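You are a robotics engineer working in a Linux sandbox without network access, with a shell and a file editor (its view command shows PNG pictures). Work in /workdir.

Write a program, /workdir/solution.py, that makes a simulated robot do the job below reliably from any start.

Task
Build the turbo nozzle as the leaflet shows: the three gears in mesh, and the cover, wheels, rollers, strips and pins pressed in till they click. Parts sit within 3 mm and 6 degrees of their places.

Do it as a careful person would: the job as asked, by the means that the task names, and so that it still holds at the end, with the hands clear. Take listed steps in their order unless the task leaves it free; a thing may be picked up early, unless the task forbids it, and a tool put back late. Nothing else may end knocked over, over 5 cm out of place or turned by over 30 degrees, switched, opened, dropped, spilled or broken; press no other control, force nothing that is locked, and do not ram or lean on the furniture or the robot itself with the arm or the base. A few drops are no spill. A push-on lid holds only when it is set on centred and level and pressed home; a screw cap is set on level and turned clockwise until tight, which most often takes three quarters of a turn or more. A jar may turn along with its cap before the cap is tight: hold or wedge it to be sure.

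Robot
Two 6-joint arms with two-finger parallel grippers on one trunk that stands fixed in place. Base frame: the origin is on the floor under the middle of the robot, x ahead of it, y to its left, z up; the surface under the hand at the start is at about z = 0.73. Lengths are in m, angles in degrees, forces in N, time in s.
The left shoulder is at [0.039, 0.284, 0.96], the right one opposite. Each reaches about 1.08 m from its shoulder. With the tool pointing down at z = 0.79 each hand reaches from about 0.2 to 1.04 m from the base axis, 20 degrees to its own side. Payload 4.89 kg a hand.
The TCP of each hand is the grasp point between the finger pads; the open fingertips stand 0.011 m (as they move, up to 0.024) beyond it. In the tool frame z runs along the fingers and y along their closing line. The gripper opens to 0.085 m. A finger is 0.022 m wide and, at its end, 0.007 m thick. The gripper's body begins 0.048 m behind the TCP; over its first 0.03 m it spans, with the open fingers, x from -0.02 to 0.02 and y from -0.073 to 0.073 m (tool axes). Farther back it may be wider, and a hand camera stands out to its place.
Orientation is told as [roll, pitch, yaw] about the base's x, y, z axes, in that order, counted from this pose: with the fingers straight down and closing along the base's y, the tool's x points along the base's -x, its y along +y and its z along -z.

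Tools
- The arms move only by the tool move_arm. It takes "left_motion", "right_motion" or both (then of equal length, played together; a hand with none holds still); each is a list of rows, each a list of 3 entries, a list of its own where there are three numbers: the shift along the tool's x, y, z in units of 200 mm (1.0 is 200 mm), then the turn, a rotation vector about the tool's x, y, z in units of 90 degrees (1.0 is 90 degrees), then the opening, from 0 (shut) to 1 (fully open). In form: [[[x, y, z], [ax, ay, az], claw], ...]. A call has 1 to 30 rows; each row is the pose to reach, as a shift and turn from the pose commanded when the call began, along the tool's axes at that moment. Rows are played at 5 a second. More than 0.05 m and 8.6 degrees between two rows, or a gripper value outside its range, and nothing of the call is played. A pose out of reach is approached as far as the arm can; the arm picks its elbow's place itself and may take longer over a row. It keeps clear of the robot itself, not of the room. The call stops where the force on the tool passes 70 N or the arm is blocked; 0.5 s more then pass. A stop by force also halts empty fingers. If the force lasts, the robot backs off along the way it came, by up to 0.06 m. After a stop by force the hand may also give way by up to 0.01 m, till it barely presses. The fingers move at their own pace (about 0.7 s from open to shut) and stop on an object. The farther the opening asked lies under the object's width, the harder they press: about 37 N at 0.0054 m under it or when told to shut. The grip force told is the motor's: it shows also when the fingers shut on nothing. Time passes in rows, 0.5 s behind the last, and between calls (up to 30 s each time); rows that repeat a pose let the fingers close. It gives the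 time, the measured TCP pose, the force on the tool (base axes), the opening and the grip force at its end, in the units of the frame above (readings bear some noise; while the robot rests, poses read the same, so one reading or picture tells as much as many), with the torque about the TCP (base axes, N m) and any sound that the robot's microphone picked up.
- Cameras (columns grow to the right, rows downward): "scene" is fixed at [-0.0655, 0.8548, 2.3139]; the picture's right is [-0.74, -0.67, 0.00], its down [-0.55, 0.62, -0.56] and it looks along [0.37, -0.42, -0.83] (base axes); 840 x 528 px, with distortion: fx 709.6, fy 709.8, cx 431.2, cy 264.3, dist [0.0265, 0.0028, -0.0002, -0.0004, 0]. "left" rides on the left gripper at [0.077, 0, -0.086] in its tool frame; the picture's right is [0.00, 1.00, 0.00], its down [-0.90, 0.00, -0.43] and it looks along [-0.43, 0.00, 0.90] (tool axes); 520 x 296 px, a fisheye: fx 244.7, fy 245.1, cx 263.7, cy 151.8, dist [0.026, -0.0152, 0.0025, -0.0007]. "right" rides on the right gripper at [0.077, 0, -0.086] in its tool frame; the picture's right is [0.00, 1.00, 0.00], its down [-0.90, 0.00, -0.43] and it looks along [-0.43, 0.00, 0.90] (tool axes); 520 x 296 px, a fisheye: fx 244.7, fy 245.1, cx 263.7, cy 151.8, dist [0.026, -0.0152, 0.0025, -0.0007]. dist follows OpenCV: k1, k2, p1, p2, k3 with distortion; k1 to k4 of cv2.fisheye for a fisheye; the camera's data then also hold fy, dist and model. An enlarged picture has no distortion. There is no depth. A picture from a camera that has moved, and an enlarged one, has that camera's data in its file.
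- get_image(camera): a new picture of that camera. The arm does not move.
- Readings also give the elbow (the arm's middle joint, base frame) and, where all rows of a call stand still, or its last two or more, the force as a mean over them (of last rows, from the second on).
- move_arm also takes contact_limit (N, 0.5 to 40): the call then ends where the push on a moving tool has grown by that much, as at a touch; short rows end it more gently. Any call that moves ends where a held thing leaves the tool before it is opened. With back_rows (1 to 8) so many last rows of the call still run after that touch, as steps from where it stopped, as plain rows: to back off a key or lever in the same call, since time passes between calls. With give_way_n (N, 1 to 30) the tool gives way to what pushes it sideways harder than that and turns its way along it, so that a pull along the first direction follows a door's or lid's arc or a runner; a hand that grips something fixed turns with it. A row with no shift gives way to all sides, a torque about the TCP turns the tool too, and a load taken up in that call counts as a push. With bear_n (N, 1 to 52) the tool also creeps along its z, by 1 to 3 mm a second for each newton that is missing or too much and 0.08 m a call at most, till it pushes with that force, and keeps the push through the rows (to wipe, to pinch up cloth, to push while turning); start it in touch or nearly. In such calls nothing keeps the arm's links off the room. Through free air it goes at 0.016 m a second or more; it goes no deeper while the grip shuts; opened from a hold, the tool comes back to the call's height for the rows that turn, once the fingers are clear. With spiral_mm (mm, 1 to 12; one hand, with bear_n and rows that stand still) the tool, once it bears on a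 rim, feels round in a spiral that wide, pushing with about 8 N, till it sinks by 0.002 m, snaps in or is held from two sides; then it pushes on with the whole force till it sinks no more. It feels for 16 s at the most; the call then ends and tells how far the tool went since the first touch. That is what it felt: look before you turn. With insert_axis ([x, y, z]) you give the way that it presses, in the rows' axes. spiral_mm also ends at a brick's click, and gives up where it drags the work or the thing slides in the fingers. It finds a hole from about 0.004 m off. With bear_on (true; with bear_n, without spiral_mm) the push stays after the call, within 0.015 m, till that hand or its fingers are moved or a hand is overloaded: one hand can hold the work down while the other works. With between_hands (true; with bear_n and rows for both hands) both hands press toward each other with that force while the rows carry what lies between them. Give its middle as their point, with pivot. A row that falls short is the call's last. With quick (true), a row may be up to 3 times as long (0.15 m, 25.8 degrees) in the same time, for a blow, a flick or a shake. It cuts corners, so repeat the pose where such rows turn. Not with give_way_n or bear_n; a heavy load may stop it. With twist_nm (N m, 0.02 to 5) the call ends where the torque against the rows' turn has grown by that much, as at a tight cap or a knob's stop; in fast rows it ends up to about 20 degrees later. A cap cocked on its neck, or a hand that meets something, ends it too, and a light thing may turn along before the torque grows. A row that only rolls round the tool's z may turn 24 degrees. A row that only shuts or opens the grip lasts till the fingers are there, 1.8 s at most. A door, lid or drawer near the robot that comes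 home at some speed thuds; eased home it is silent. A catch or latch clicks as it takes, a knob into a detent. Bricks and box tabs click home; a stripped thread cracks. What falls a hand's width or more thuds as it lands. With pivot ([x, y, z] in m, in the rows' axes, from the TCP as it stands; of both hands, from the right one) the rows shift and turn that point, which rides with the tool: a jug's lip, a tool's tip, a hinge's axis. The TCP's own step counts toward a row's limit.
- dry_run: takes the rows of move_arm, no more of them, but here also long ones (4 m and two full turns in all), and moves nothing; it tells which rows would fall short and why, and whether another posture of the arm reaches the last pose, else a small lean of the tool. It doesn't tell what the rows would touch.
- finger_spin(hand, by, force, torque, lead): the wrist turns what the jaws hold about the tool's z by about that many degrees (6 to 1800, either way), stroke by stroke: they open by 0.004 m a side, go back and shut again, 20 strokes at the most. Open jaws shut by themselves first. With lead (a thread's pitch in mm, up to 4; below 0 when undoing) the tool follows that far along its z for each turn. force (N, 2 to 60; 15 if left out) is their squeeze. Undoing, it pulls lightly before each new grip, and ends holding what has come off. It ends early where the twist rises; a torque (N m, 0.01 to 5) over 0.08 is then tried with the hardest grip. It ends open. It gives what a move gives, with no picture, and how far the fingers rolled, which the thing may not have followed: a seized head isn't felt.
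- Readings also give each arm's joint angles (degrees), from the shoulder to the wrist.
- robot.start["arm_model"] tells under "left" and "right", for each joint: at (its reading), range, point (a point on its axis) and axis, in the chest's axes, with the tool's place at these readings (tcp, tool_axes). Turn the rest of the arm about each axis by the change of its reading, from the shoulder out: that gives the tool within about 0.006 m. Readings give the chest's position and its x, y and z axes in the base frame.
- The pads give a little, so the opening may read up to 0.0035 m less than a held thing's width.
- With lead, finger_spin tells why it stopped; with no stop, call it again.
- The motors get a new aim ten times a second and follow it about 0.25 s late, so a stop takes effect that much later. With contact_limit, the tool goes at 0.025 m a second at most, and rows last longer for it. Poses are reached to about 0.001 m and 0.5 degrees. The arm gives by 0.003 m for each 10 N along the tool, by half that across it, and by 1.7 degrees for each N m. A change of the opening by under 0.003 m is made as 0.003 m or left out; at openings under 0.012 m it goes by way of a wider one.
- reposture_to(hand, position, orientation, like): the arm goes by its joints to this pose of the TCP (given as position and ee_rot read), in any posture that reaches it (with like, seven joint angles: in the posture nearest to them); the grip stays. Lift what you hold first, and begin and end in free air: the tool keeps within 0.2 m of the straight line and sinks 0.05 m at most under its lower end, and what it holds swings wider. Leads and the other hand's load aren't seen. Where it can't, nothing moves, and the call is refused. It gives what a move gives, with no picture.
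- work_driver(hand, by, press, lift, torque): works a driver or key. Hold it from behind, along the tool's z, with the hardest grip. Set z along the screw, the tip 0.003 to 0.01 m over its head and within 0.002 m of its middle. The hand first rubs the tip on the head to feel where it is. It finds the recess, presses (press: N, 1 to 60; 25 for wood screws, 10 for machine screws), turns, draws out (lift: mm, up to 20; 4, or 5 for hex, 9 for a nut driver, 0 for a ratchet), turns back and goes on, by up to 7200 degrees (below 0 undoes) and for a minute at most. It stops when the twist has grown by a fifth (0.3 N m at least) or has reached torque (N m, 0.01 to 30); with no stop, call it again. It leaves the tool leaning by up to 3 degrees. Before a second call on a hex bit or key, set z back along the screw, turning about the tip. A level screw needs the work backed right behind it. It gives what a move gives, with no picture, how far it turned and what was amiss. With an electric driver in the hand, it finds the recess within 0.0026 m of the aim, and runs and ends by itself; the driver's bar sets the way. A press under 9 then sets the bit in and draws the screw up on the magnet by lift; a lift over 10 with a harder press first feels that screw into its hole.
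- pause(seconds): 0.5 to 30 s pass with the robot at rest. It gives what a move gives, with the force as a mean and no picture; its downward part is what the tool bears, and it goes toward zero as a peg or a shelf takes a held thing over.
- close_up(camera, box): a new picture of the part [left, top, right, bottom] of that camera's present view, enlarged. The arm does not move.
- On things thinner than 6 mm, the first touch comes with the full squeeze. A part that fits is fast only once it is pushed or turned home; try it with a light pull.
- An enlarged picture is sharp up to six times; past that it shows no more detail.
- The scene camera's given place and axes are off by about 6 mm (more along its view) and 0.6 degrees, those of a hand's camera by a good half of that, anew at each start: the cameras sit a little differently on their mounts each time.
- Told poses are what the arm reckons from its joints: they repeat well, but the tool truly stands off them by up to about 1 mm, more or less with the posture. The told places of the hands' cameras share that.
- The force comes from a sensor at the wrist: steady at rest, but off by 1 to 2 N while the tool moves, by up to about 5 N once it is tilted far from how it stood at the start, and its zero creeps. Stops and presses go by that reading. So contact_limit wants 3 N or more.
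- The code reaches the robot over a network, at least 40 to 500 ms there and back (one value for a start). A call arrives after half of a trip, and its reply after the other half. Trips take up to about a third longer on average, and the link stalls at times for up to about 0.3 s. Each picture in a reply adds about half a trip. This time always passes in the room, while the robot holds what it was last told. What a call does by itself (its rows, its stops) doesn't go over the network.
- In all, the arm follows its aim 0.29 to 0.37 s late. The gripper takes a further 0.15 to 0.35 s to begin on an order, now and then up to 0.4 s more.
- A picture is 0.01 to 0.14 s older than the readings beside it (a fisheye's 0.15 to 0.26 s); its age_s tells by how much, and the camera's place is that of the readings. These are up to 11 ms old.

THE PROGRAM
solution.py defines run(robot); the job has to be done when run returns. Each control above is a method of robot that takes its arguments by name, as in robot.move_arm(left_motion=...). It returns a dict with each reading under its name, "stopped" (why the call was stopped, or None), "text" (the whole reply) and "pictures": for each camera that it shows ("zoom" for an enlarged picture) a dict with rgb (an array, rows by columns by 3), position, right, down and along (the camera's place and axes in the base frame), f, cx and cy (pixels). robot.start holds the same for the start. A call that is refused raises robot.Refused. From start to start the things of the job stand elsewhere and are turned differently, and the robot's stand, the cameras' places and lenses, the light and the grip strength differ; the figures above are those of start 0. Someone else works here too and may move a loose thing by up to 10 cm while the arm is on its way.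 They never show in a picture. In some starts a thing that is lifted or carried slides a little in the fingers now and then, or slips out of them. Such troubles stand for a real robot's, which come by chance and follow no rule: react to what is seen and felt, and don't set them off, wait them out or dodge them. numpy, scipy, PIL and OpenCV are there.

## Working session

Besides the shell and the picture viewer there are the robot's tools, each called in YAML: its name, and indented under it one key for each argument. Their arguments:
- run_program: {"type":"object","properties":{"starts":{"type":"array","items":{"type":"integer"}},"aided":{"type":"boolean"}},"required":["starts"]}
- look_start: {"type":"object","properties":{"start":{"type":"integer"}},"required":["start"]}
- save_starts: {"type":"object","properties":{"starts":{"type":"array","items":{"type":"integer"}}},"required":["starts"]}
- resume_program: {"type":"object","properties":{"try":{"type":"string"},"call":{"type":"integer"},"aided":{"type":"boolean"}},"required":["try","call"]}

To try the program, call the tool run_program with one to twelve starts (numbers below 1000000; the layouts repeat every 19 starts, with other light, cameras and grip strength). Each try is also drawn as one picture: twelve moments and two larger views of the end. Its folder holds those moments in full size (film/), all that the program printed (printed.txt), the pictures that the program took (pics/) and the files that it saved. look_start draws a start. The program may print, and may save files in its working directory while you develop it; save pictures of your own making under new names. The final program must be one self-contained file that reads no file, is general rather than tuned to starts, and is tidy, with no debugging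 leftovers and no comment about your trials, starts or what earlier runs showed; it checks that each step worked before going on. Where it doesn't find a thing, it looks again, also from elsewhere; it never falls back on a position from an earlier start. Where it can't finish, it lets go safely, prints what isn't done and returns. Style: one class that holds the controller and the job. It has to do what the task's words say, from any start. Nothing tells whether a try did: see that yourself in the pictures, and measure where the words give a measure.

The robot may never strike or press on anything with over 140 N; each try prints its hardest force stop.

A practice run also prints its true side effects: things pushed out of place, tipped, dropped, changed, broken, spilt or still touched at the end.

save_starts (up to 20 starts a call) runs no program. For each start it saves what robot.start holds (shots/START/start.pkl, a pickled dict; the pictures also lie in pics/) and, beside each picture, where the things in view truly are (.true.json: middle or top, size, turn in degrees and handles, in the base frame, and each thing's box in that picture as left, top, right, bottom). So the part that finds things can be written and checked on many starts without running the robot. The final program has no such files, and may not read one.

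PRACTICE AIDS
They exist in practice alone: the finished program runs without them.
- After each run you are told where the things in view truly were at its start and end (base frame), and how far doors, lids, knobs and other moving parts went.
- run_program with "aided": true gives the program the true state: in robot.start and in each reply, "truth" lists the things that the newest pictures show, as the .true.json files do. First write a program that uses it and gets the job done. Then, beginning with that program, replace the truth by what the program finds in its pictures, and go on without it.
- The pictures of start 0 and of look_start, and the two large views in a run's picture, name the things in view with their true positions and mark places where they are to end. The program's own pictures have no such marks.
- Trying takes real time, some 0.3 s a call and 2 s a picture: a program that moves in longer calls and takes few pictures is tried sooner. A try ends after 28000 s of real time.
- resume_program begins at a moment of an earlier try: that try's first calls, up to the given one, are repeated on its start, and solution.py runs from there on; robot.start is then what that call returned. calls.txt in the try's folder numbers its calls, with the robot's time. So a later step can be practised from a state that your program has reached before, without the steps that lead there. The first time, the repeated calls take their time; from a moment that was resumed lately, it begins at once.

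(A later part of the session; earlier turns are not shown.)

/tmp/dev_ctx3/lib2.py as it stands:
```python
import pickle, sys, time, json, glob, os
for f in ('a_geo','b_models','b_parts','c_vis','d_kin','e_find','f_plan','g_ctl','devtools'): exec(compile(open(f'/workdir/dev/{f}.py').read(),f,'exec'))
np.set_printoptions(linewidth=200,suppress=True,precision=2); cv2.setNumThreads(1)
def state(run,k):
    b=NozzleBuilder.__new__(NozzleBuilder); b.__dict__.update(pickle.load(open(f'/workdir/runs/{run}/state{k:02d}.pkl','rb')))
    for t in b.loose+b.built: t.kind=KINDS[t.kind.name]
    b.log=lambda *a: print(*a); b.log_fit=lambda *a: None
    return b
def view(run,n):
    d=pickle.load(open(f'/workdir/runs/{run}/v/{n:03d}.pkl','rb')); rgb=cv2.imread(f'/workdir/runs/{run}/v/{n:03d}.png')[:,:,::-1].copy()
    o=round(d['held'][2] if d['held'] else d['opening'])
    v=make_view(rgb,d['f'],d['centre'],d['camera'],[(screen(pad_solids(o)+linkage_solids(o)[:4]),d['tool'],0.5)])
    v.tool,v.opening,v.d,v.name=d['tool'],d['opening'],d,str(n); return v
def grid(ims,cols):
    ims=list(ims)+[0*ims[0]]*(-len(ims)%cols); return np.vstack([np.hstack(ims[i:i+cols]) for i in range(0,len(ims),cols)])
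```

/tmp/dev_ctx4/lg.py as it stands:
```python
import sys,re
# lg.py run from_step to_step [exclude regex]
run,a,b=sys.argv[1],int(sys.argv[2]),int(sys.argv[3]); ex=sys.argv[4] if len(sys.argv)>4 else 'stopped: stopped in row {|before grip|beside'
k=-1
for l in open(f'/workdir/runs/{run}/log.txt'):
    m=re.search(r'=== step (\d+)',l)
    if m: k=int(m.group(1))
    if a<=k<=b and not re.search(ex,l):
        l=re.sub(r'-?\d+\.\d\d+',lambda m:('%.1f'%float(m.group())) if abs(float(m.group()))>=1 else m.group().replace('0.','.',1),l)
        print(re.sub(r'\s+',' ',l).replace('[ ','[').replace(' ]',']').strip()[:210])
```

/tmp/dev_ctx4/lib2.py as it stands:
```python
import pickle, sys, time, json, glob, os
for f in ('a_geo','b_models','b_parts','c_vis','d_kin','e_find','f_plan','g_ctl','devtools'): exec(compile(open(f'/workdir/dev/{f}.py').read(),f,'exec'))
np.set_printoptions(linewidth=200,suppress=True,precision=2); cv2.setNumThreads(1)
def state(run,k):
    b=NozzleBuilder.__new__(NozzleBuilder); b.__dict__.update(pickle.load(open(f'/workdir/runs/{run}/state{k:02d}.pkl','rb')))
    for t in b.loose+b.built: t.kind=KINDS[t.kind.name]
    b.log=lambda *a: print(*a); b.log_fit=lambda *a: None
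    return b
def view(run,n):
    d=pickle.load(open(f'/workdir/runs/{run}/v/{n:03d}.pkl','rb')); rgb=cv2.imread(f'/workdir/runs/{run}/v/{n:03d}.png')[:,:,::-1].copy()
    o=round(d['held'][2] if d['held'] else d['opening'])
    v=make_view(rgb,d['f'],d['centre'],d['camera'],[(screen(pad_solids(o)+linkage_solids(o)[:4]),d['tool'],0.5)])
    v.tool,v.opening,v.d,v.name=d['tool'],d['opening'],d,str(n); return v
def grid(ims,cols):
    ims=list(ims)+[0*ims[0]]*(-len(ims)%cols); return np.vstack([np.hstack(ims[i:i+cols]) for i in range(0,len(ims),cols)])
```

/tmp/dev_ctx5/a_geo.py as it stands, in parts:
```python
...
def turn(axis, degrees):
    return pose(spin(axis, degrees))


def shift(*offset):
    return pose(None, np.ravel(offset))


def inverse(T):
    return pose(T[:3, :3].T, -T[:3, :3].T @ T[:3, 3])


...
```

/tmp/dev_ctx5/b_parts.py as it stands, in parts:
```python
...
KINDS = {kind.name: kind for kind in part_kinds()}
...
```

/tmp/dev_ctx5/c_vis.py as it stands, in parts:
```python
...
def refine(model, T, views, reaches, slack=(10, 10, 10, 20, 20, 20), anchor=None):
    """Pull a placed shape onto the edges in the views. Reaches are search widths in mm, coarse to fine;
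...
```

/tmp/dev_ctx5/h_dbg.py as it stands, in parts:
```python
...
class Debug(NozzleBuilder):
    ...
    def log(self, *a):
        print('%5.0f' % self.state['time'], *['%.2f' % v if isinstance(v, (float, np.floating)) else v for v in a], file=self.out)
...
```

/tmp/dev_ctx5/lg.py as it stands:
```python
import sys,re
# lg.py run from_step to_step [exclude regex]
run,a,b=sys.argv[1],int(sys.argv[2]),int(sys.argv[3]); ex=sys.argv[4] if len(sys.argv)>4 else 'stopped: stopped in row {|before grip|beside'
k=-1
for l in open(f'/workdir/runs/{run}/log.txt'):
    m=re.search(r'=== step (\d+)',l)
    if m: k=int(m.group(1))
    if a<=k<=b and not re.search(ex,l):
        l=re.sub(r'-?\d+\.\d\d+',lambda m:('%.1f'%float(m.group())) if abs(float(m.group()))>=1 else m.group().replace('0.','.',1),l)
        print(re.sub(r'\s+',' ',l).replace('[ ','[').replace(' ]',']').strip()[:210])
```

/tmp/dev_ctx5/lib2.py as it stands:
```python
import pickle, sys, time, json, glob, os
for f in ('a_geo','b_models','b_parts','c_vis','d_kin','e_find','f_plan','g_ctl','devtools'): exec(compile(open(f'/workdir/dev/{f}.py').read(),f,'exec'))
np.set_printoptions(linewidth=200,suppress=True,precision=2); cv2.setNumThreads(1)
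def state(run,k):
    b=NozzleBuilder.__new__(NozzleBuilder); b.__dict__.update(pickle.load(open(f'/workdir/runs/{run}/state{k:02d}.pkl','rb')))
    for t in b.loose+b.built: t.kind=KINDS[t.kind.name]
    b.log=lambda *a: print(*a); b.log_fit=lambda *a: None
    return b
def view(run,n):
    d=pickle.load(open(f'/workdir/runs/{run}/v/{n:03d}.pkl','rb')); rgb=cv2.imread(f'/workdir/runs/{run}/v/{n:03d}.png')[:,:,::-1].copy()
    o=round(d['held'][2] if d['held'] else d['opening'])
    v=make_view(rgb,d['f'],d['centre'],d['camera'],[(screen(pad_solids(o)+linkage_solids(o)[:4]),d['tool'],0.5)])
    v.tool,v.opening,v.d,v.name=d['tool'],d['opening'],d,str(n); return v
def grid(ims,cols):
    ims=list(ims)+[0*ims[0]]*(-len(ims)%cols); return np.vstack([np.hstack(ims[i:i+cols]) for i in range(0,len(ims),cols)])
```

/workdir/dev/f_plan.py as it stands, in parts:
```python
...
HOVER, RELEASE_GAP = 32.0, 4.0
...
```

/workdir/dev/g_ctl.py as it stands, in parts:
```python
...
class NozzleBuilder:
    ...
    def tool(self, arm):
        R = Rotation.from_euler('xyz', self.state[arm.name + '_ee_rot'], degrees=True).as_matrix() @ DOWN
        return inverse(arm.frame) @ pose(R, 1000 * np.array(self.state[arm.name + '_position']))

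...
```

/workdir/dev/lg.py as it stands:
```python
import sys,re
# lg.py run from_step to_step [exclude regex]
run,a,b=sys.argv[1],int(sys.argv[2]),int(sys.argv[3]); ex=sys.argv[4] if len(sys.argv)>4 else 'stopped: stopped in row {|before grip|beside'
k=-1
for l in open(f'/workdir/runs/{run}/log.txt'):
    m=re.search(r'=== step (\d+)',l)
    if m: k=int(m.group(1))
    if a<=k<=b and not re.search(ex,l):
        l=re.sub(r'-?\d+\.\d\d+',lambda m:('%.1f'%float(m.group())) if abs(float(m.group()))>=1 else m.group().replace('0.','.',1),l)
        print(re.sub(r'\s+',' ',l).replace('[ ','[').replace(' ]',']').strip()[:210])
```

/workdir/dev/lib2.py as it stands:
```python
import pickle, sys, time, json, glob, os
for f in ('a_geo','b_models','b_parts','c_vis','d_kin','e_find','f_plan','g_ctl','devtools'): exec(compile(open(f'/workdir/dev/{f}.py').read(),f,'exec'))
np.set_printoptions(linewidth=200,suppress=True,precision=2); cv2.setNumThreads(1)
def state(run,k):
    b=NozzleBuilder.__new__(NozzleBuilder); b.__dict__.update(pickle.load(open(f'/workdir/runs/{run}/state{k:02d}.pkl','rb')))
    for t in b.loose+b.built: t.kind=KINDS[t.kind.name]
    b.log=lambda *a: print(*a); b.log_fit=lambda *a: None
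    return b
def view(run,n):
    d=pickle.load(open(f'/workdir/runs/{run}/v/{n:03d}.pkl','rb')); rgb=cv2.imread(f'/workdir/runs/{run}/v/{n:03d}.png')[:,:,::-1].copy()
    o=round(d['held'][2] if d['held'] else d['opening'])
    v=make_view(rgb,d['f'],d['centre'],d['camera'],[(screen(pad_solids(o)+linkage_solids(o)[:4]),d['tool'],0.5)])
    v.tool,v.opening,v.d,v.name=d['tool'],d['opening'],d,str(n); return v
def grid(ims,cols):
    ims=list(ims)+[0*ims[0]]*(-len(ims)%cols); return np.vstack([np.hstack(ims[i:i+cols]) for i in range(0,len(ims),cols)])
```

View /workdir/pics/m.png

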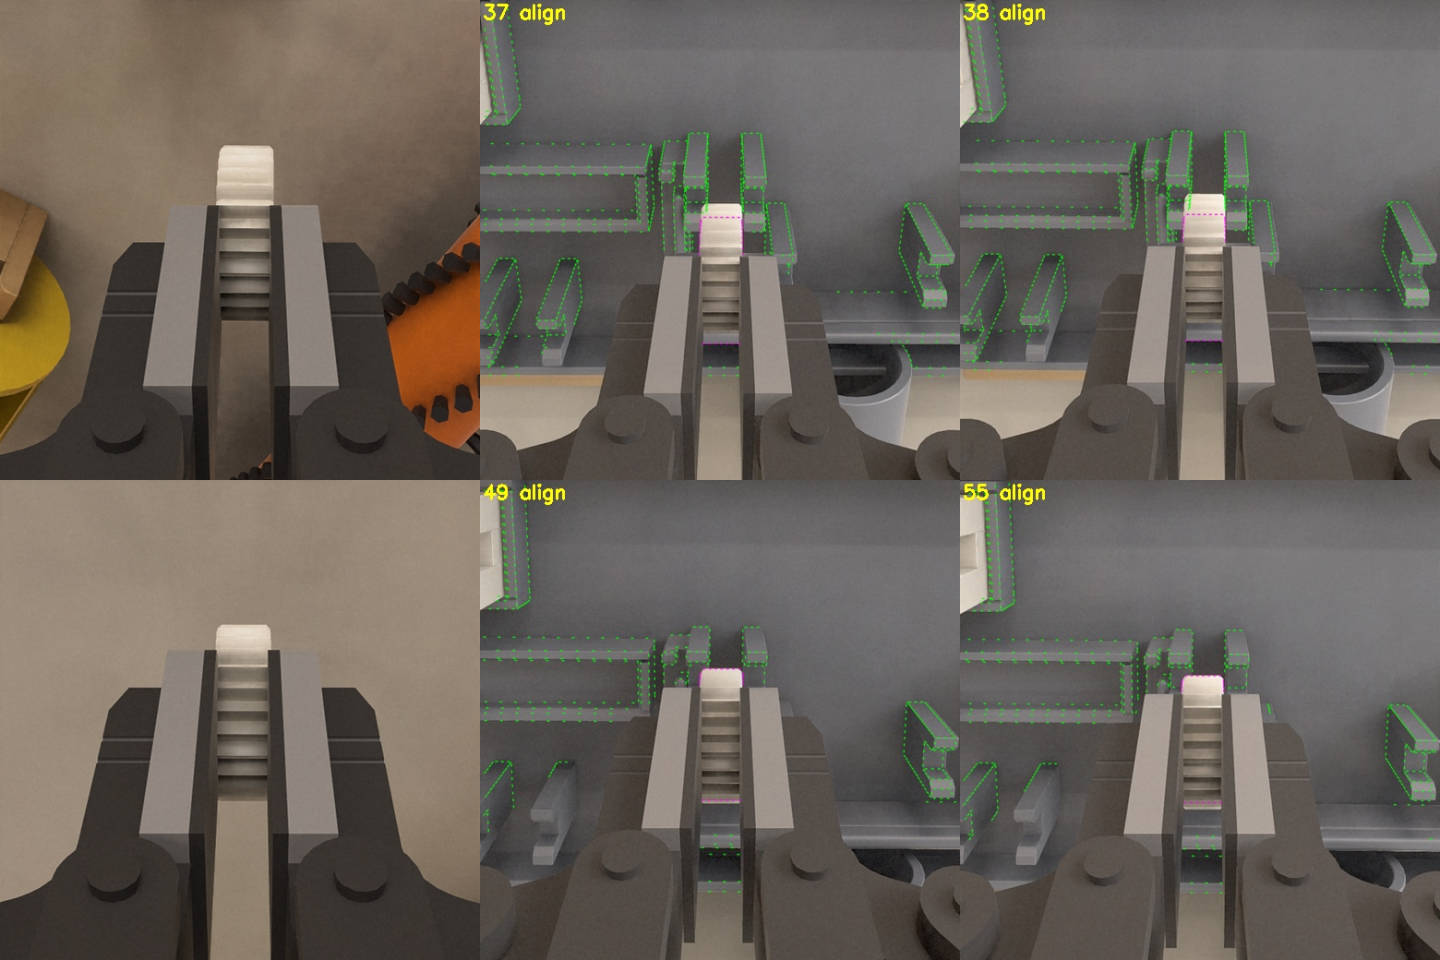

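```bash
cd /workdir; cat dev/c_vis.py; cat dev/sheet.py; cat dev/devtools.py | head -40
```

```text
# ---------------------------------------------------------------- matching shapes to pictures

def project(view, points):
    q = (points - view.camera[:3, 3]) @ view.camera[:3, :3]
    return view.f * q[..., :2] / np.maximum(q[..., 2:], 1.0) + view.centre


def sight_lines(view, pixels):
    pixels = np.asarray(pixels, float)
    q = np.concatenate([(pixels - view.centre) / view.f, np.ones(pixels.shape[:-1] + (1,))], -1)
    return q @ view.camera[:3, :3].T


def on_level(view, pixels, height):
    rays = sight_lines(view, pixels)
    return view.camera[:3, 3] + rays * (height - view.camera[2, 3]) / np.minimum(rays[..., 2:], -1e-3)


def in_picture(view, pixels, border=4):
    return np.all((pixels > border) & (pixels < np.array(view.rgb.shape[1::-1]) - 1 - border), -1)


def visible_lines(model, T, view):
    """The contour points of a placed shape that the view can see, in the shape's frame."""
    eye = carry(inverse(T), view.camera[:3, 3])
    points, tangents = contours(model, eye)
    keep = in_picture(view, project(view, carry(T, points)))
    keep &= np.abs(np.sum(tangents * unit(points - eye), 1)) < 0.95
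    points, tangents = points[keep], tangents[keep]
    keep = ~hidden(model, points, eye)
    points, tangents = points[keep], tangents[keep]
    for other, place, margin in view.screens:
        if other is not model:
            back = inverse(place)
            keep = ~hidden(other, carry(back @ T, points), carry(back, view.camera[:3, 3]), margin)
            points, tangents = points[keep], tangents[keep]
    return points, tangents


def drawn_lines(view, T, points, tangents):
    """Where contour points fall in the picture, and the picture's normals of their lines."""
    pixels = project(view, carry(T, points))
    ahead = unit(project(view, carry(T, points + 0.2 * tangents)) - pixels)
    return pixels, np.c_[-ahead[:, 1], ahead[:, 0]]


def edge_offsets(view, pixels, normals, reach):
    """For each point the offset along its normal to the likeliest edge, and how clear that edge is."""
    steps = np.arange(-int(reach) - 3, int(reach) + 4)
    sideways = np.c_[normals[:, 1], -normals[:, 0]]
    line = pixels[:, None] + steps[:, None] * normals[:, None]
    samples = sum(cv2.remap(view.smooth, (line + k * sideways[:, None]).astype(np.float32), None,
                            cv2.INTER_LINEAR, borderMode=cv2.BORDER_REPLICATE) for k in (-3, -1, 1, 3)) / 4
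    slope = np.linalg.norm(samples[:, 2:] - samples[:, :-2], axis=-1) / 2
    left, middle, right = slope[:, :-2], slope[:, 1:-1], slope[:, 2:]
    clear = np.clip(middle / view.grain - 1, 0, None) * (middle >= left) * (middle >= right)
    clear = clear / (clear + 2)
    best = np.argmax(clear * np.exp(-0.7 * (steps[2:-2] / reach) ** 2), 1)
    left, middle, right, clear = (a[np.arange(len(best)), best] for a in (left, middle, right, clear))
    return steps[2:-2][best] + np.clip(0.5 * (right - left) / (2 * middle - left - right + 1e-6), -0.5, 0.5), clear


def pixel_motion(view, T, points, normals):
    """How far each contour point moves along its normal for a step of the pose, in pixels."""
    world = carry(T, points)
    q = (world - view.camera[:3, 3]) @ view.camera[:3, :3]
    gain = view.f / q[:, 2:] * np.c_[normals, -np.sum(normals * q[:, :2], 1) / q[:, 2]] @ view.camera[:3, :3].T
    return np.c_[gain, np.radians(np.cross(world - T[:3, 3], gain))]


def refine(model, T, views, reaches, slack=(10, 10, 10, 20, 20, 20), anchor=None):
    """Pull a placed shape onto the edges in the views. Reaches are search widths in mm, coarse to fine;
    slack tells how far (mm, degrees) the pose is likely to lie from the anchor. The share tells how much of the
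    outline has met an edge; in the even share, lines of each direction count alike, however short they are."""
    anchor = T if anchor is None else anchor
    prior = belief(slack) if np.ndim(slack) == 1 else slack
    weight, hits = prior, []
    for reach in reaches:
        seen = [(view, *visible_lines(model, T, view)) for view in views]
        seen = [item for item in seen if len(item[1]) > 3]
        for _ in range(2):
            rows, hits = [], []
            for view, points, tangents in seen:
                scale = view.f / np.linalg.norm(carry(T, points.mean(0)) - view.camera[:3, 3])
                width = max(reach * scale, 2.0)
                pixels, normals = drawn_lines(view, T, points, tangents)
                offsets, clear = edge_offsets(view, pixels, normals, width)
                rows.append(np.c_[pixel_motion(view, T, points, normals) / width, offsets / width,
                                  clear * min(width, 4.0) ** 2 / 2])
                hits.append(np.c_[clear * np.exp(-0.5 * (offsets / max(0.3 * scale, 1.2)) ** 2), normals])
            if not rows:
                break
            rows = np.vstack(rows)
            motion, offsets, clear = rows[:, :6], rows[:, 6], rows[:, 7]
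            step = np.zeros(6)
            for spread in (0.7, 0.4, 0.3):
                trust = clear / (1 + ((offsets - motion @ step) / spread) ** 2) ** 2
                weight = (motion.T * trust) @ motion + prior
                step = np.linalg.solve(weight, (motion.T * trust) @ offsets + prior @ difference(T, anchor))
            T = nudged(T, step)
    hits, normals = np.hsplit(np.vstack(hits or [np.array([0.0, 1, 0])]), [1])
    rarity = np.sum(normals @ np.linalg.inv(normals.T @ normals + 3 * np.eye(2)) * normals, 1)
    return Record(T=T, weight=weight - prior, total=len(hits), share=hits.mean(), even_share=rarity @ hits[:, 0] / rarity.sum())


def edge_maps(view, blur):
    """How clearly an edge of each of eight directions passes near each pixel."""
    blur = round(blur * 2) / 2
    if blur not in view.maps:
        dx, dy = (cv2.Sobel(view.smooth, cv2.CV_32F, *d, scale=0.125) for d in ((1, 0), (0, 1)))
        xx, yy, xy = (np.einsum('ijk,ijk->ij', a, b) for a, b in ((dx, dx), (dy, dy), (dx, dy)))
        xx, yy, xy = (cv2.GaussianBlur(a, (0, 0), 1.0) for a in (xx, yy, xy))
        strength = np.sqrt(np.hypot(xx - yy, 2 * xy))
        clear = np.clip(strength / view.grain - 1, 0, None)
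        clear = clear / (clear + 2) * (strength > 0.8 * cv2.dilate(strength, np.ones((3, 3))))
        heading = np.arctan2(2 * xy, xx - yy)
        size = 2 * int(blur / 2) + 1
        maps = [cv2.dilate(clear * np.maximum(np.cos(heading - k * np.pi / 4), 0) ** 3, np.ones((size, size)))
                for k in range(8)]
        view.maps[blur] = np.stack([cv2.GaussianBlur(m.astype(np.float32), (0, 0), blur / 2) for m in maps])
    return view.maps[blur]


def slide_scores(view, pixels, normals, shifts, blur):
    """The edge support of drawn lines for each of some shifts in the picture."""
    maps = edge_maps(view, blur)
    bins = np.rint(np.arctan2(normals[:, 1], normals[:, 0]) * 8 / np.pi).astype(int) % 8
    height, width = maps.shape[1:]
    columns = np.clip(np.rint(pixels[:, 0]).astype(int) + shifts[:, :1], 0, width - 1)
    rows = np.clip(np.rint(pixels[:, 1]).astype(int) + shifts[:, 1:], 0, height - 1)
    return maps.ravel()[(bins * height + rows) * width + columns].sum(1)


def square_of_shifts(reach, step):
    ticks = np.rint(np.arange(-np.ceil(reach / step), np.ceil(reach / step) + 1) * step).astype(int)
    return np.stack(np.meshgrid(ticks, ticks), -1).reshape(-1, 2)


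def slide(model, T, view, reach):
    """The placed shape, moved across the view by up to reach mm to where it meets the most edges."""
    points, tangents = visible_lines(model, T, view)
    if len(points) < 4:
        return T
    every = 1 + len(points) // 700
    depth = (carry(T, points.mean(0)) - view.camera[:3, 3]) @ view.camera[:3, 2]
    step = max(1.0, reach * view.f / depth / 14)
    shifts = square_of_shifts(reach * view.f / depth, step)
    scores = slide_scores(view, *drawn_lines(view, T, points[::every], tangents[::every]), shifts, max(2.0, step))
    return shift(view.camera[:3, :2] @ shifts[np.argmax(scores)] * depth / view.f) @ T


def relocate(model, T, views, prior, reaches, turns=()):
    """Match a shape that should be at a pose but may have shifted by up to the longest of some reaches, or turned."""
    view, tried, fits = views[-1], [], []

    def attempt(starts):
        for start in starts:
            if all(np.abs(difference(start, other)).max() > 0.7 for other in tried):
                fit = refine(model, start, views, (1.3, 0.8, 0.5, 0.4), prior, T)
                step = difference(T, fit.T)
                fit.merit = fit.even_share - 0.02 * np.log1p(step @ prior @ step)
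                tried.extend([start, fit.T])
                fits.append(fit)
        return max(fits, key=lambda fit: fit.merit)

    attempt([T] + [slide(model, T, view, reach) for reach in reaches])
    best = attempt([slide(model, nudged(T, np.r_[0, 0, 0, angles]), view, reaches[-1]) for angles in turns])
    return attempt([shift(offset * axis) @ best.T for axis in view.camera[:3, :2].T for offset in (-1.6, 1.6, -3.2, 3.2)])


def belief(slack, axes=np.eye(3)):
    """A prior for a pose that is likely off by so many mm along, and degrees about, some axes."""
    axes = np.kron(np.eye(2), axes)
    return axes @ np.diag(1 / np.square(slack)) @ axes.T


def make_view(rgb, f, centre, camera, screens=()):
    smooth = cv2.GaussianBlur(np.sqrt(rgb.astype(np.float32) + 4) * 24, (0, 0), 0.9)
    grain = np.percentile(np.linalg.norm(smooth[::3, 2::3][:, :150] - smooth[::3, 0::3][:, :150], axis=-1), 30)
    return Record(rgb=rgb, smooth=smooth, grain=max(0.7, 0.9 * grain), f=f, centre=np.array(centre, float),
                  camera=camera, screens=list(screens), maps={}, sought=None)


def camera_offset(views):
    """From pictures of the fingertips, in the tool's frame: the pose in which the pads appear, and how well they fit."""
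    ticks = np.arange(-11, 11.1, 0.6, dtype=np.float32)
    offsets = np.stack(np.meshgrid(ticks, ticks, ticks), -1).reshape(-1, 3)
    pads = [shape(pad_solids(view.opening), 1.0) for view in views]
    view = views[len(views) // 2]
    points, tangents = (a[::4] for a in visible_lines(pads[len(views) // 2], np.eye(4), view))
    normals = drawn_lines(view, np.eye(4), points, tangents)[1]
    bins = np.rint(np.arctan2(normals[:, 1], normals[:, 0]) * 8 / np.pi).astype(int) % 8
    scores = 0
    for point, direction in zip(points, bins):
        pixels = np.clip(np.rint(project(view, point + offsets)).astype(int), 0, np.array(view.rgb.shape[1::-1]) - 1)
        scores = scores + edge_maps(view, 2.5)[direction, pixels[:, 1], pixels[:, 0]]
    T = shift(offsets[np.argmax(scores)])
    fits = [refine(pad, T, [view], (0.6, 0.4, 0.3, 0.3), (5, 5, 5, 0.4, 0.4, 0.4)) for pad, view in zip(pads, views)]
    weight = np.diag([0, 0, 0, 1, 1, 1]) / 0.3 ** 2 + sum(fit.weight for fit in fits)
    pull = sum(fit.weight @ difference(T, fit.T) for fit in fits)
    return nudged(T, np.linalg.solve(weight + 1e-6 * np.eye(6), pull)), min(fit.share for fit in fits)
import sys,glob,cv2,numpy as np
d=sys.argv[1]; S=int(sys.argv[2]); F=[]
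for a in sys.argv[3:]:
    if '-' in a and a[0].isdigit():
        lo,hi=map(int,a.split('-')); ns=range(lo,hi+1)
        for n in ns: F+=sorted(glob.glob(f'{d}/v/{n:03d}_*.jpg'))
    elif a.isdigit(): F+=sorted(glob.glob(f'{d}/v/{int(a):03d}_*.jpg')) or [f'{d}/v/{int(a):03d}.png']
    else: F+=sorted(glob.glob(f'{d}/v/*_{a}.jpg'))
ims=[cv2.resize(cv2.imread(f),(S,S),interpolation=cv2.INTER_AREA) for f in F]
cols=min(len(ims),1560//S); ims+=[0*ims[0]]*(-len(ims)%cols)
cv2.imwrite('/workdir/pics/m.png',np.vstack([np.hstack(ims[i:i+cols]) for i in range(0,len(ims),cols)]))
import json, glob
def told_camera(j):
    R=np.array([j['right'],j['down'],j['along']],float).T
    u,_,vt=np.linalg.svd(R)
    return pose(u@vt,np.array(j['position'])*1000)
def load_view(path, fix=None):
    j=json.load(open(path+'.json')); rgb=cv2.imread(path+'.png')[:,:,::-1].copy()
    C=told_camera(j)
    v=make_view(rgb,j['f'],(j['cx']+PIX0,j['cy']+PIX0),C if fix is None else C@fix); v.told=C; v.name=path.split('/')[-1]
    return v
PIX0=0.0
def overlay(view, items, k=2, gamma=0.65, crop=None):
    im=(255*(view.rgb[:,:,::-1]/255.0)**gamma).astype(np.uint8)
    im=cv2.resize(im,None,fx=k,fy=k,interpolation=cv2.INTER_CUBIC)
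    cols=[(0,255,0),(0,0,255),(255,0,255),(255,255,0),(0,255,255)]
    for i,(m,T) in enumerate(items):
        p,t=visible_lines(m,T,view)
        if not len(p): continue
        px,n=drawn_lines(view,T,p,t)
        for a,b in zip(px,n):
            c=(a+0.5)*k-0.5; d=np.array([b[1],-b[0]])*1.5
            cv2.line(im,tuple(np.rint((c-d)*16).astype(int)),tuple(np.rint((c+d)*16).astype(int)),cols[i%5],1,cv2.LINE_AA,4)
    cv2.putText(im,getattr(view,'name',''),(3,14),0,0.5,(0,255,255),1)
    return im
```

```bash
cd /workdir; X='scan|beside|stopped: stopped in row|eased|lifted|gripped'; python3 dev/lg.py 020_start50 5 6 "$X" | cut -c1-140 | head -48; echo; python3 dev/lg.py 020_start54 5 6 "$X" | cut -c1-140 | head -52
```

```text
314 === step 5 cover call 151 real 878 cpu 56
323 inspect cover -> cover [-16.5 374.6 14.8] [-.01 -0. 1.] 1.2 .77 .89 -.80 pic 57
323 plan left final c0.5 w52 0/ 0> 0/ 0 open 64 59 to [54.6 0. 32.9] tip [0. 0. 10.9] pic 57
329 before grip [-.01 .29 -0.2 -.37 -.98 .01] .78 144
336 in hand [-.51 .01 -.73 .19 1.7 .32] .72 154 pic 59
342 in hand [.43 -.05 .44 .26 -.59 -.13] .79 152 pic 60
342 housing here [-.12 .47 -.15 -.02 .03 .09] .63 637
349 touch [-.24 -0. 6.2 -0.1 -.18 .01] F [0.6 0.1 0.1] at w 52.0
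351 push 24 [-.74 -0.3 5.0 -0.1 -.78 -0.1] F [-5.2 2.7 18.8] at [10. 4.] w 52.0
353 push 32 [-.24 -0.3 4.5 -0.2 -.38 -0.1] F [-7.8 4.3 30.3] at [-1. -2.] w 52.0
355 push 40 [-.14 -1.3 -4.2 -.19 -2.0 .08] F [-7.6 2.2 32.5] at [28. -0.] w 52.0
360 slip? [.37 -.12 -2.5 .49 -12.8 -.36] .64 vs .35
360 in hand [.37 -.12 -2.5 .49 -12.8 -.36] .64 129 pic 61
360 housing here [.76 .42 -.08 -.01 .02 .06] .63 648
367 touch [-.13 .02 9.8 .04 .15 .22] F [0.3 -0.6 1.7] at [1. 75.] w 52.0
368 leaned [-.43 .02 9.3 .34 -.24 -0.] F [-1.5 -0.3 8.1] at [3. 51.] w 52.0
372 in hand [-.04 -.39 -.31 -.15 -.08 .08] .67 130 pic 62
372 housing here [.62 .03 0.4 .01 .02 .02] .65 841
379 touch [-.23 .56 9.8 0.1 -.01 0.3] F [0.4 0.4 0.5] at w 52.0
381 leaned [-.03 .06 9.2 0.6 -.01 0.4] F [-1.7 -0.1 7.8] at [2. 40.] w 52.0
385 in hand [-.02 .24 -.26 -.12 -.02 -.03] .67 129 pic 63
385 housing here [0.6 .38 .32 .01 .02 .02] .64 840
391 touch [-.09 -.22 9.5 .32 .02 -.18] F [0.4 -0.9 0.1] at w 52.0
393 leaned [.01 -.42 9.1 .62 -.18 -.04] F [-0.7 -1. 7.4] at [-19. 61.] w 52.0
397 in hand [0.4 .15 -.53 -.18 .09 -.28] .65 129 pic 64
397 housing here [.74 .21 .18 -.01 .02 .02] .65 822
403 touch [.12 .32 10.0 .14 .06 .21] F [-0.9 0.2 1.9] at [81. 56.] w 52.0
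405 leaned [.12 .12 9.7 .44 .06 .21] F [-1.8 -0.3 7.4] at [7. 46.] w 52.0
409 slip? [-1.6 .16 -5.3 .21 11.2 0.6] .77 vs .59
409 in hand [-1.6 .16 -5.3 .21 11.2 0.6] .77 153 pic 65
409 housing here [.78 0.2 .14 -0. .03 -0.] .65 840
409 NOT CLEAR with this hold
412 LAY ASIDE [-10. 330. 16.9]
419 in hand [-.04 -.07 .28 -0.1 -.14 -.06] .77 153 pic 66
423 touch [-.03 .37 -.75 .14 -.05 .09] [0.7 -0.2 1.4]
430 inspect cover -> cover [-9.9 330.5 14.9] [-.01 -0. 1.] 1.2 .74 .89 -.79 pic 68
430 plan left final c0.5 w52 0/ 0> 0/ 0 open 64 59 to [54.6 0. 32.9] tip [0. 0. 10.9] pic 68
436 before grip [-.36 .27 -.16 -.32 -.91 -0.1] .82 144
442 in hand [-0.5 -.05 -.09 .22 .56 -.12] .79 148 pic 70
448 in hand [.07 .02 -.23 .45 .37 .04] .78 150 pic 71
448 housing here [.64 .36 -.02 -.02 .02 .04] .64 631
455 touch [.16 -.35 6.2 .01 -.09 .23] F [-0.2 -0.2 1.] at w 52.0
457 heard: snap
457 push 24 [.36 -.05 -.34 -.19 -.29 .13] F [-2.2 1.8 15.4] at [5. -13.] w 52.0
462 housing here [.86 .42 .32 -.01 .03 .03] .65 985
462 seated [.38 -.09 .16 .16 .26 .18] .84 143 off .67 clicked pic 72
462 === step 6 roller call 223 real 1369 cpu 74
473 inspect roller -> roller [29.4 -200.3 10.9] [-.11 0. .99] 1.0 .68 .64 3.0 pic 74

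384 === step 5 cover call 191 real 1168 cpu 74
392 inspect cover -> cover [-36.0 205.8 14.3] [0. .01 1.] 1.2 .73 .89 -1.6 pic 66
392 plan left final c0.4 w52 1/ 0> 0/ 0 open 64 59 to [54.6 0. 32.9] tip [0. 0. 10.9] pic 66
399 before grip [-.14 .73 -.33 0.4 -.35 .03] .75 143
406 in hand [.61 .23 -.44 0.2 .31 -.25] .76 136 pic 68
415 in hand [-.09 -.23 -.01 -0. -.67 .09] .81 131 pic 69
415 housing here [-.48 -.34 -.18 .01 .04 -.15] .72 632
418 touch [.56 .26 20.5 -.04 .36 -.06] F [-0.3 -0.1 0.7] at w 52.2
420 leaned [.56 .46 19.9 -.64 .57 -.06] F [-0.1 0.3 6.8] at [-26. -32.] w 52.2
423 in hand [.73 -.01 -.13 -0. -.61 -.06] .83 129 pic 70
423 housing here [-.41 .03 -0.3 .02 .04 -.16] .71 611
427 touch [.48 -.24 21.2 -.16 .26 .01] F [0.1 -0. 2.8] at [-23. -12.] w 52.2
429 leaned [.68 -.44 20.3 -.66 .36 .01] F [0.2 0.8 7.9] at [-25. -36.] w 52.2
432 in hand [-.29 -.07 .18 .01 -.32 -.07] .86 129 pic 71
432 housing here [-.58 .11 .48 -.05 .04 -.15] .70 625
436 touch [.68 -.43 20.5 .08 .07 .07] F [-0.1 -0.3 2.3] at [-3. 24.] w 52.2
437 leaned [.38 -.73 19.9 -.32 .18 .07] F [-0.1 0.3 7.5] at [-22. -26.] w 52.2
440 in hand [-.27 -.11 .38 -.14 -.37 -.06] .84 129 pic 72
440 housing here [-.39 -0.2 -.14 .01 .05 -.14] .69 679
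444 touch [-.59 -.08 21.0 -.35 -.08 .11] F [-0.2 -0.1 3.1] at [2. -20.] w 52.2
446 leaned [.11 -.29 20.2 -.75 .02 .11] F [-0.2 0.9 8.2] at [-16. -36.] w 52.2
449 in hand [.18 .08 -.36 .15 .24 .06] .75 129 pic 73
449 housing here [-.32 -0.1 -.42 -.02 .05 -.14] .70 639
453 touch [0.1 -.43 21.2 -.08 .07 .06] F [-0.6 0.1 2.4] at [16. -15.] w 52.2
455 leaned [-0.8 -1.0 20.1 -.58 .27 -.04] F [-0.9 0.4 7.9] at [-22. -67.] w 52.2
458 in hand [-.13 -.01 .07 .03 -0.4 .07] .78 129 pic 74
458 housing here [-.43 -.34 -.04 .01 .04 -.14] .71 651
462 touch [-.08 -0.1 20.8 -.21 .51 -0.1] F [-0.1 -0.5 2.5] at [-6. 37.] w 52.2
477 felt [-8.9 -4.6 5.5 1.7 3.3 -3.6] F [-0.4 0.2 8.3] at [3. -2.] w 52.2
479 push 24 [-8.7 -4.7 5.4 1.7 3.3 -3.6] F [-4. 3.8 21.5] at [-3. -4.] w 52.2
480 push 32 [-8.7 -4.9 5.0 1.6 3.4 -3.7] F [-6.6 5.8 31.8] at [-1. -7.] w 52.2
482 push 40 [-10.3 -5.3 -2.7 1.6 3.5 -3.7] F [-9.9 6.1 35.1] at [1. -6.] w 51.4
487 slip? [2.0 .25 -5.8 -.01 -8.4 .68] .60 vs .41
487 in hand [2.0 .25 -5.8 -.01 -8.4 .68] .60 129 pic 75
487 housing here [.75 -.29 -.15 -0. .03 -0.1] .69 611
487 NOT CLEAR with this hold
489 LAY ASIDE [-10. 230. 24.2]
498 in hand [-.68 .39 -.29 .32 3.5 -.15] .58 136 pic 76
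502 touch [.15 -.49 -4.0 .16 -.13 .25] [-0.2 0.1 -0.3]
511 inspect cover -> cover [-10.3 232.1 13.9] [0. .01 1.] 1.2 .76 .91 -2.1 pic 78
511 plan left final c0.6 w52 1/ 0> 0/ 0 open 64 59 to [54.6 0. 32.9] tip [0. 0. 10.9] pic 78
518 before grip [-.44 -.56 -0. -1.4 1.1 -.26] .74 143
525 in hand [-.16 -.09 .37 -.06 -.64 -.07] .75 129 pic 80
530 in hand [.25 -.19 -.31 -.38 .07 -.41] .77 130 pic 81
530 housing here [.73 -.44 -.42 .02 .04 -.09] .70 644
537 touch [.61 .06 6.4 -.32 -.19 -0.1] F [0.1 -1. 0.1] at w 52.2
538 heard: snap
538 push 24 [.11 .26 -.81 -.22 -.19 -0.1] F [-1.1 2.7 15.3] at [1. -9.] w 52.2
543 housing here [.74 -.65 .24 .02 .03 -.07] .63 966
543 seated [.36 .05 .12 -.19 -.05 -.37] .87 143 off .73 clicked pic 82
543 === step 6 roller call 265 real 1710 cpu 91
553 inspect roller -> roller [29.5 -199.8 10.5] [-.08 .01 1.] 1.0 .67 .66 2.5 pic 84
```

```bash
cd /workdir; python3 dev/sheet.py runs/020_start54 390 65 66 67 69 77 78 79 81
```

```text
(no output)
```

View /workdir/pics/m.png

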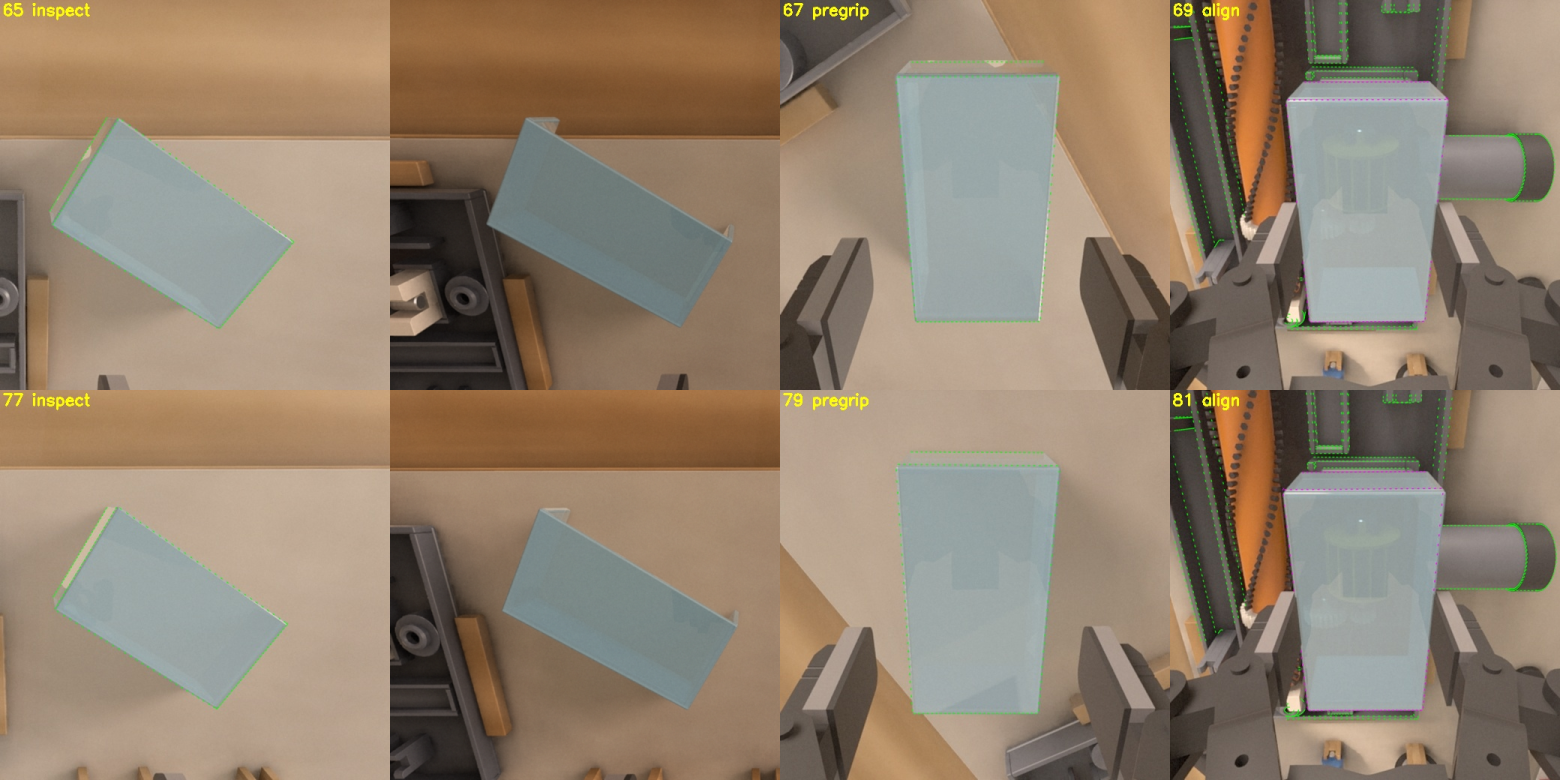

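```bash
cd /workdir; export OMP_NUM_THREADS=1 OPENBLAS_NUM_THREADS=1; cat > dev/t28.py <<'E'
exec(open('/workdir/dev/lib2.py').read())
kind=KINDS['cover']
for run in sorted(os.path.basename(p) for p in glob.glob('/workdir/runs/0[12][560]_start*')):
    L=open(f'/workdir/runs/{run}/log.txt').read().split('\n')
    for i,l in enumerate(L):
        if 'inspect cover -> cover' in l:
            n=int(l.split()[-1])
            try: pre,h=view(run,n+1),view(run,n+2)
            except Exception: continue
            if not h.d['held'] or h.d['held'][0]!='cover': continue
            T=pre.tool@shift(0,0,HOVER)@inverse(h.d['held'][1]); vs=[view(run,n-1),view(run,n)]
            out=[]
            for F in (np.eye(4),turn(Z,180)):
                f=refine(kind.model,T@F,vs,(3,2,1.2,0.7),(3,)*6)
                per=[refine(kind.model,f.T,[v],(0.7,),(0.01,)*6) for v in vs]
                out.append('%.2f %.2f n%3d (%s)'%(f.share,f.even_share,f.total,' '.join('%.2f/%3d'%(p.share,p.total) for p in per)))
            print(run[4:],n,T[2,:3].round(1),*out,sep=' | ')
E
python3 dev/t28.py
```

```text
Traceback (most recent call last):
  File "/workdir/dev/t28.py", line 4, in <module>
    L=open(f'/workdir/runs/{run}/log.txt').read().split('\n')
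      ~~~~^^^^^^^^^^^^^^^^^^^^^^^^^^^^^^^^
FileNotFoundError: [Errno 2] No such file or directory: '/workdir/runs/010_start0/log.txt'
```

```bash
cd /workdir; export OMP_NUM_THREADS=1 OPENBLAS_NUM_THREADS=1; sed -i "s#glob.glob('/workdir/runs/0\[12\]\[560\]_start\*')#glob.glob('/workdir/runs/016_start*')+glob.glob('/workdir/runs/020_start*')#" dev/t28.py; python3 dev/t28.py
```

```text
start39 | 55 | [-0.  -0.2  1. ] | 0.82 0.84 n341 (0.81/178 0.84/162) | 0.72 0.74 n350 (0.80/161 0.64/189)
start40 | 52 | [-0.  0.  1.] | 0.75 0.76 n363 (0.87/173 0.64/190) | 0.77 0.77 n308 (0.85/145 0.69/163)
start41 | 60 | [-0.  0.  1.] | 0.75 0.75 n334 (0.77/145 0.73/189) | 0.70 0.70 n307 (0.73/145 0.67/162)
start42 | 64 | [ 0. -0.  1.] | 0.76 0.76 n307 (0.73/145 0.78/162) | 0.69 0.69 n334 (0.73/145 0.65/191)
start42 | 71 | [ 0. -0.  1.] | 0.68 0.68 n396 (0.80/232 0.50/164) | 0.60 0.61 n397 (0.75/209 0.43/188)
start42 | 78 | [ 0. -0.  1.] | 0.68 0.69 n395 (0.78/232 0.54/163) | 0.59 0.60 n399 (0.71/209 0.47/188)
start42 | 86 | [-0. -0.  1.] | 0.74 0.75 n395 (0.77/232 0.71/163) | 0.67 0.68 n399 (0.72/209 0.62/188)
start43 | 52 | [ 0.1 -0.1  1. ] | 0.83 0.83 n357 (0.80/210 0.87/147) | 0.81 0.82 n367 (0.75/190 0.88/179)
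start44 | 52 | [ 0.1 -0.1  1. ] | 0.79 0.80 n296 (0.79/116 0.79/180) | 0.72 0.72 n346 (0.78/116 0.69/230)
start45 | 57 | [0.2 0.1 1. ] | 0.80 0.80 n355 (0.81/209 0.79/146) | 0.71 0.71 n373 (0.74/231 0.65/142)
start38 | 66 | [0.1 0.1 1. ] | 0.79 0.80 n340 (0.71/179 0.88/161) | 0.66 0.65 n345 (0.55/228 0.87/119)
start46 | 52 | [ 0. -0.  1.] | 0.77 0.78 n396 (0.75/199 0.79/200) | 0.73 0.73 n443 (0.72/221 0.74/222)
start47 | 52 | [ 0.1 -0.1  1. ] | 0.77 0.76 n326 (0.74/145 0.78/181) | 0.65 0.65 n345 (0.74/145 0.62/229)
start48 | 52 | [ 0. -0.  1.] | 0.80 0.80 n314 (0.83/150 0.78/165) | 0.77 0.77 n398 (0.85/209 0.67/189)
start49 | 64 | [-0.   0.1  1. ] | 0.76 0.76 n324 (0.73/209 0.81/115) | 0.70 0.70 n347 (0.66/232 0.77/115)
start50 | 57 | [-0. -0.  1.] | 0.77 0.77 n397 (0.76/209 0.77/188) | 0.74 0.75 n394 (0.71/231 0.79/163)
start50 | 68 | [-0.  0.  1.] | 0.74 0.75 n397 (0.77/209 0.71/188) | 0.70 0.71 n393 (0.74/231 0.64/163)
start51 | 70 | [0.2 0.1 1. ] | 0.72 0.72 n392 (0.67/228 0.77/164) | 0.67 0.67 n466 (0.64/270 0.72/195)
start52 | 52 | [ 0.1 -0.1  1. ] | 0.84 0.85 n335 (0.88/159 0.81/180) | 0.75 0.75 n349 (0.83/149 0.70/228)
start53 | 52 | [0. 0. 1.] | 0.75 0.75 n440 (0.71/230 0.79/210) | 0.67 0.67 n385 (0.68/199 0.65/190)
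start54 | 66 | [0. 0. 1.] | 0.73 0.73 n307 (0.82/144 0.66/162) | 0.72 0.73 n334 (0.81/145 0.66/189)
start54 | 78 | [0. 0. 1.] | 0.76 0.76 n334 (0.81/145 0.72/189) | 0.76 0.76 n307 (0.81/145 0.71/162)
start55 | 55 | [-0. -0.  1.] | 0.74 0.74 n405 (0.62/194 0.85/209) | 0.69 0.69 n405 (0.58/172 0.77/232)
start56 | 52 | [0.3 0.  1. ] | 0.88 0.88 n289 (0.86/144 0.90/145) | 0.88 0.88 n289 (0.86/144 0.90/145)
```

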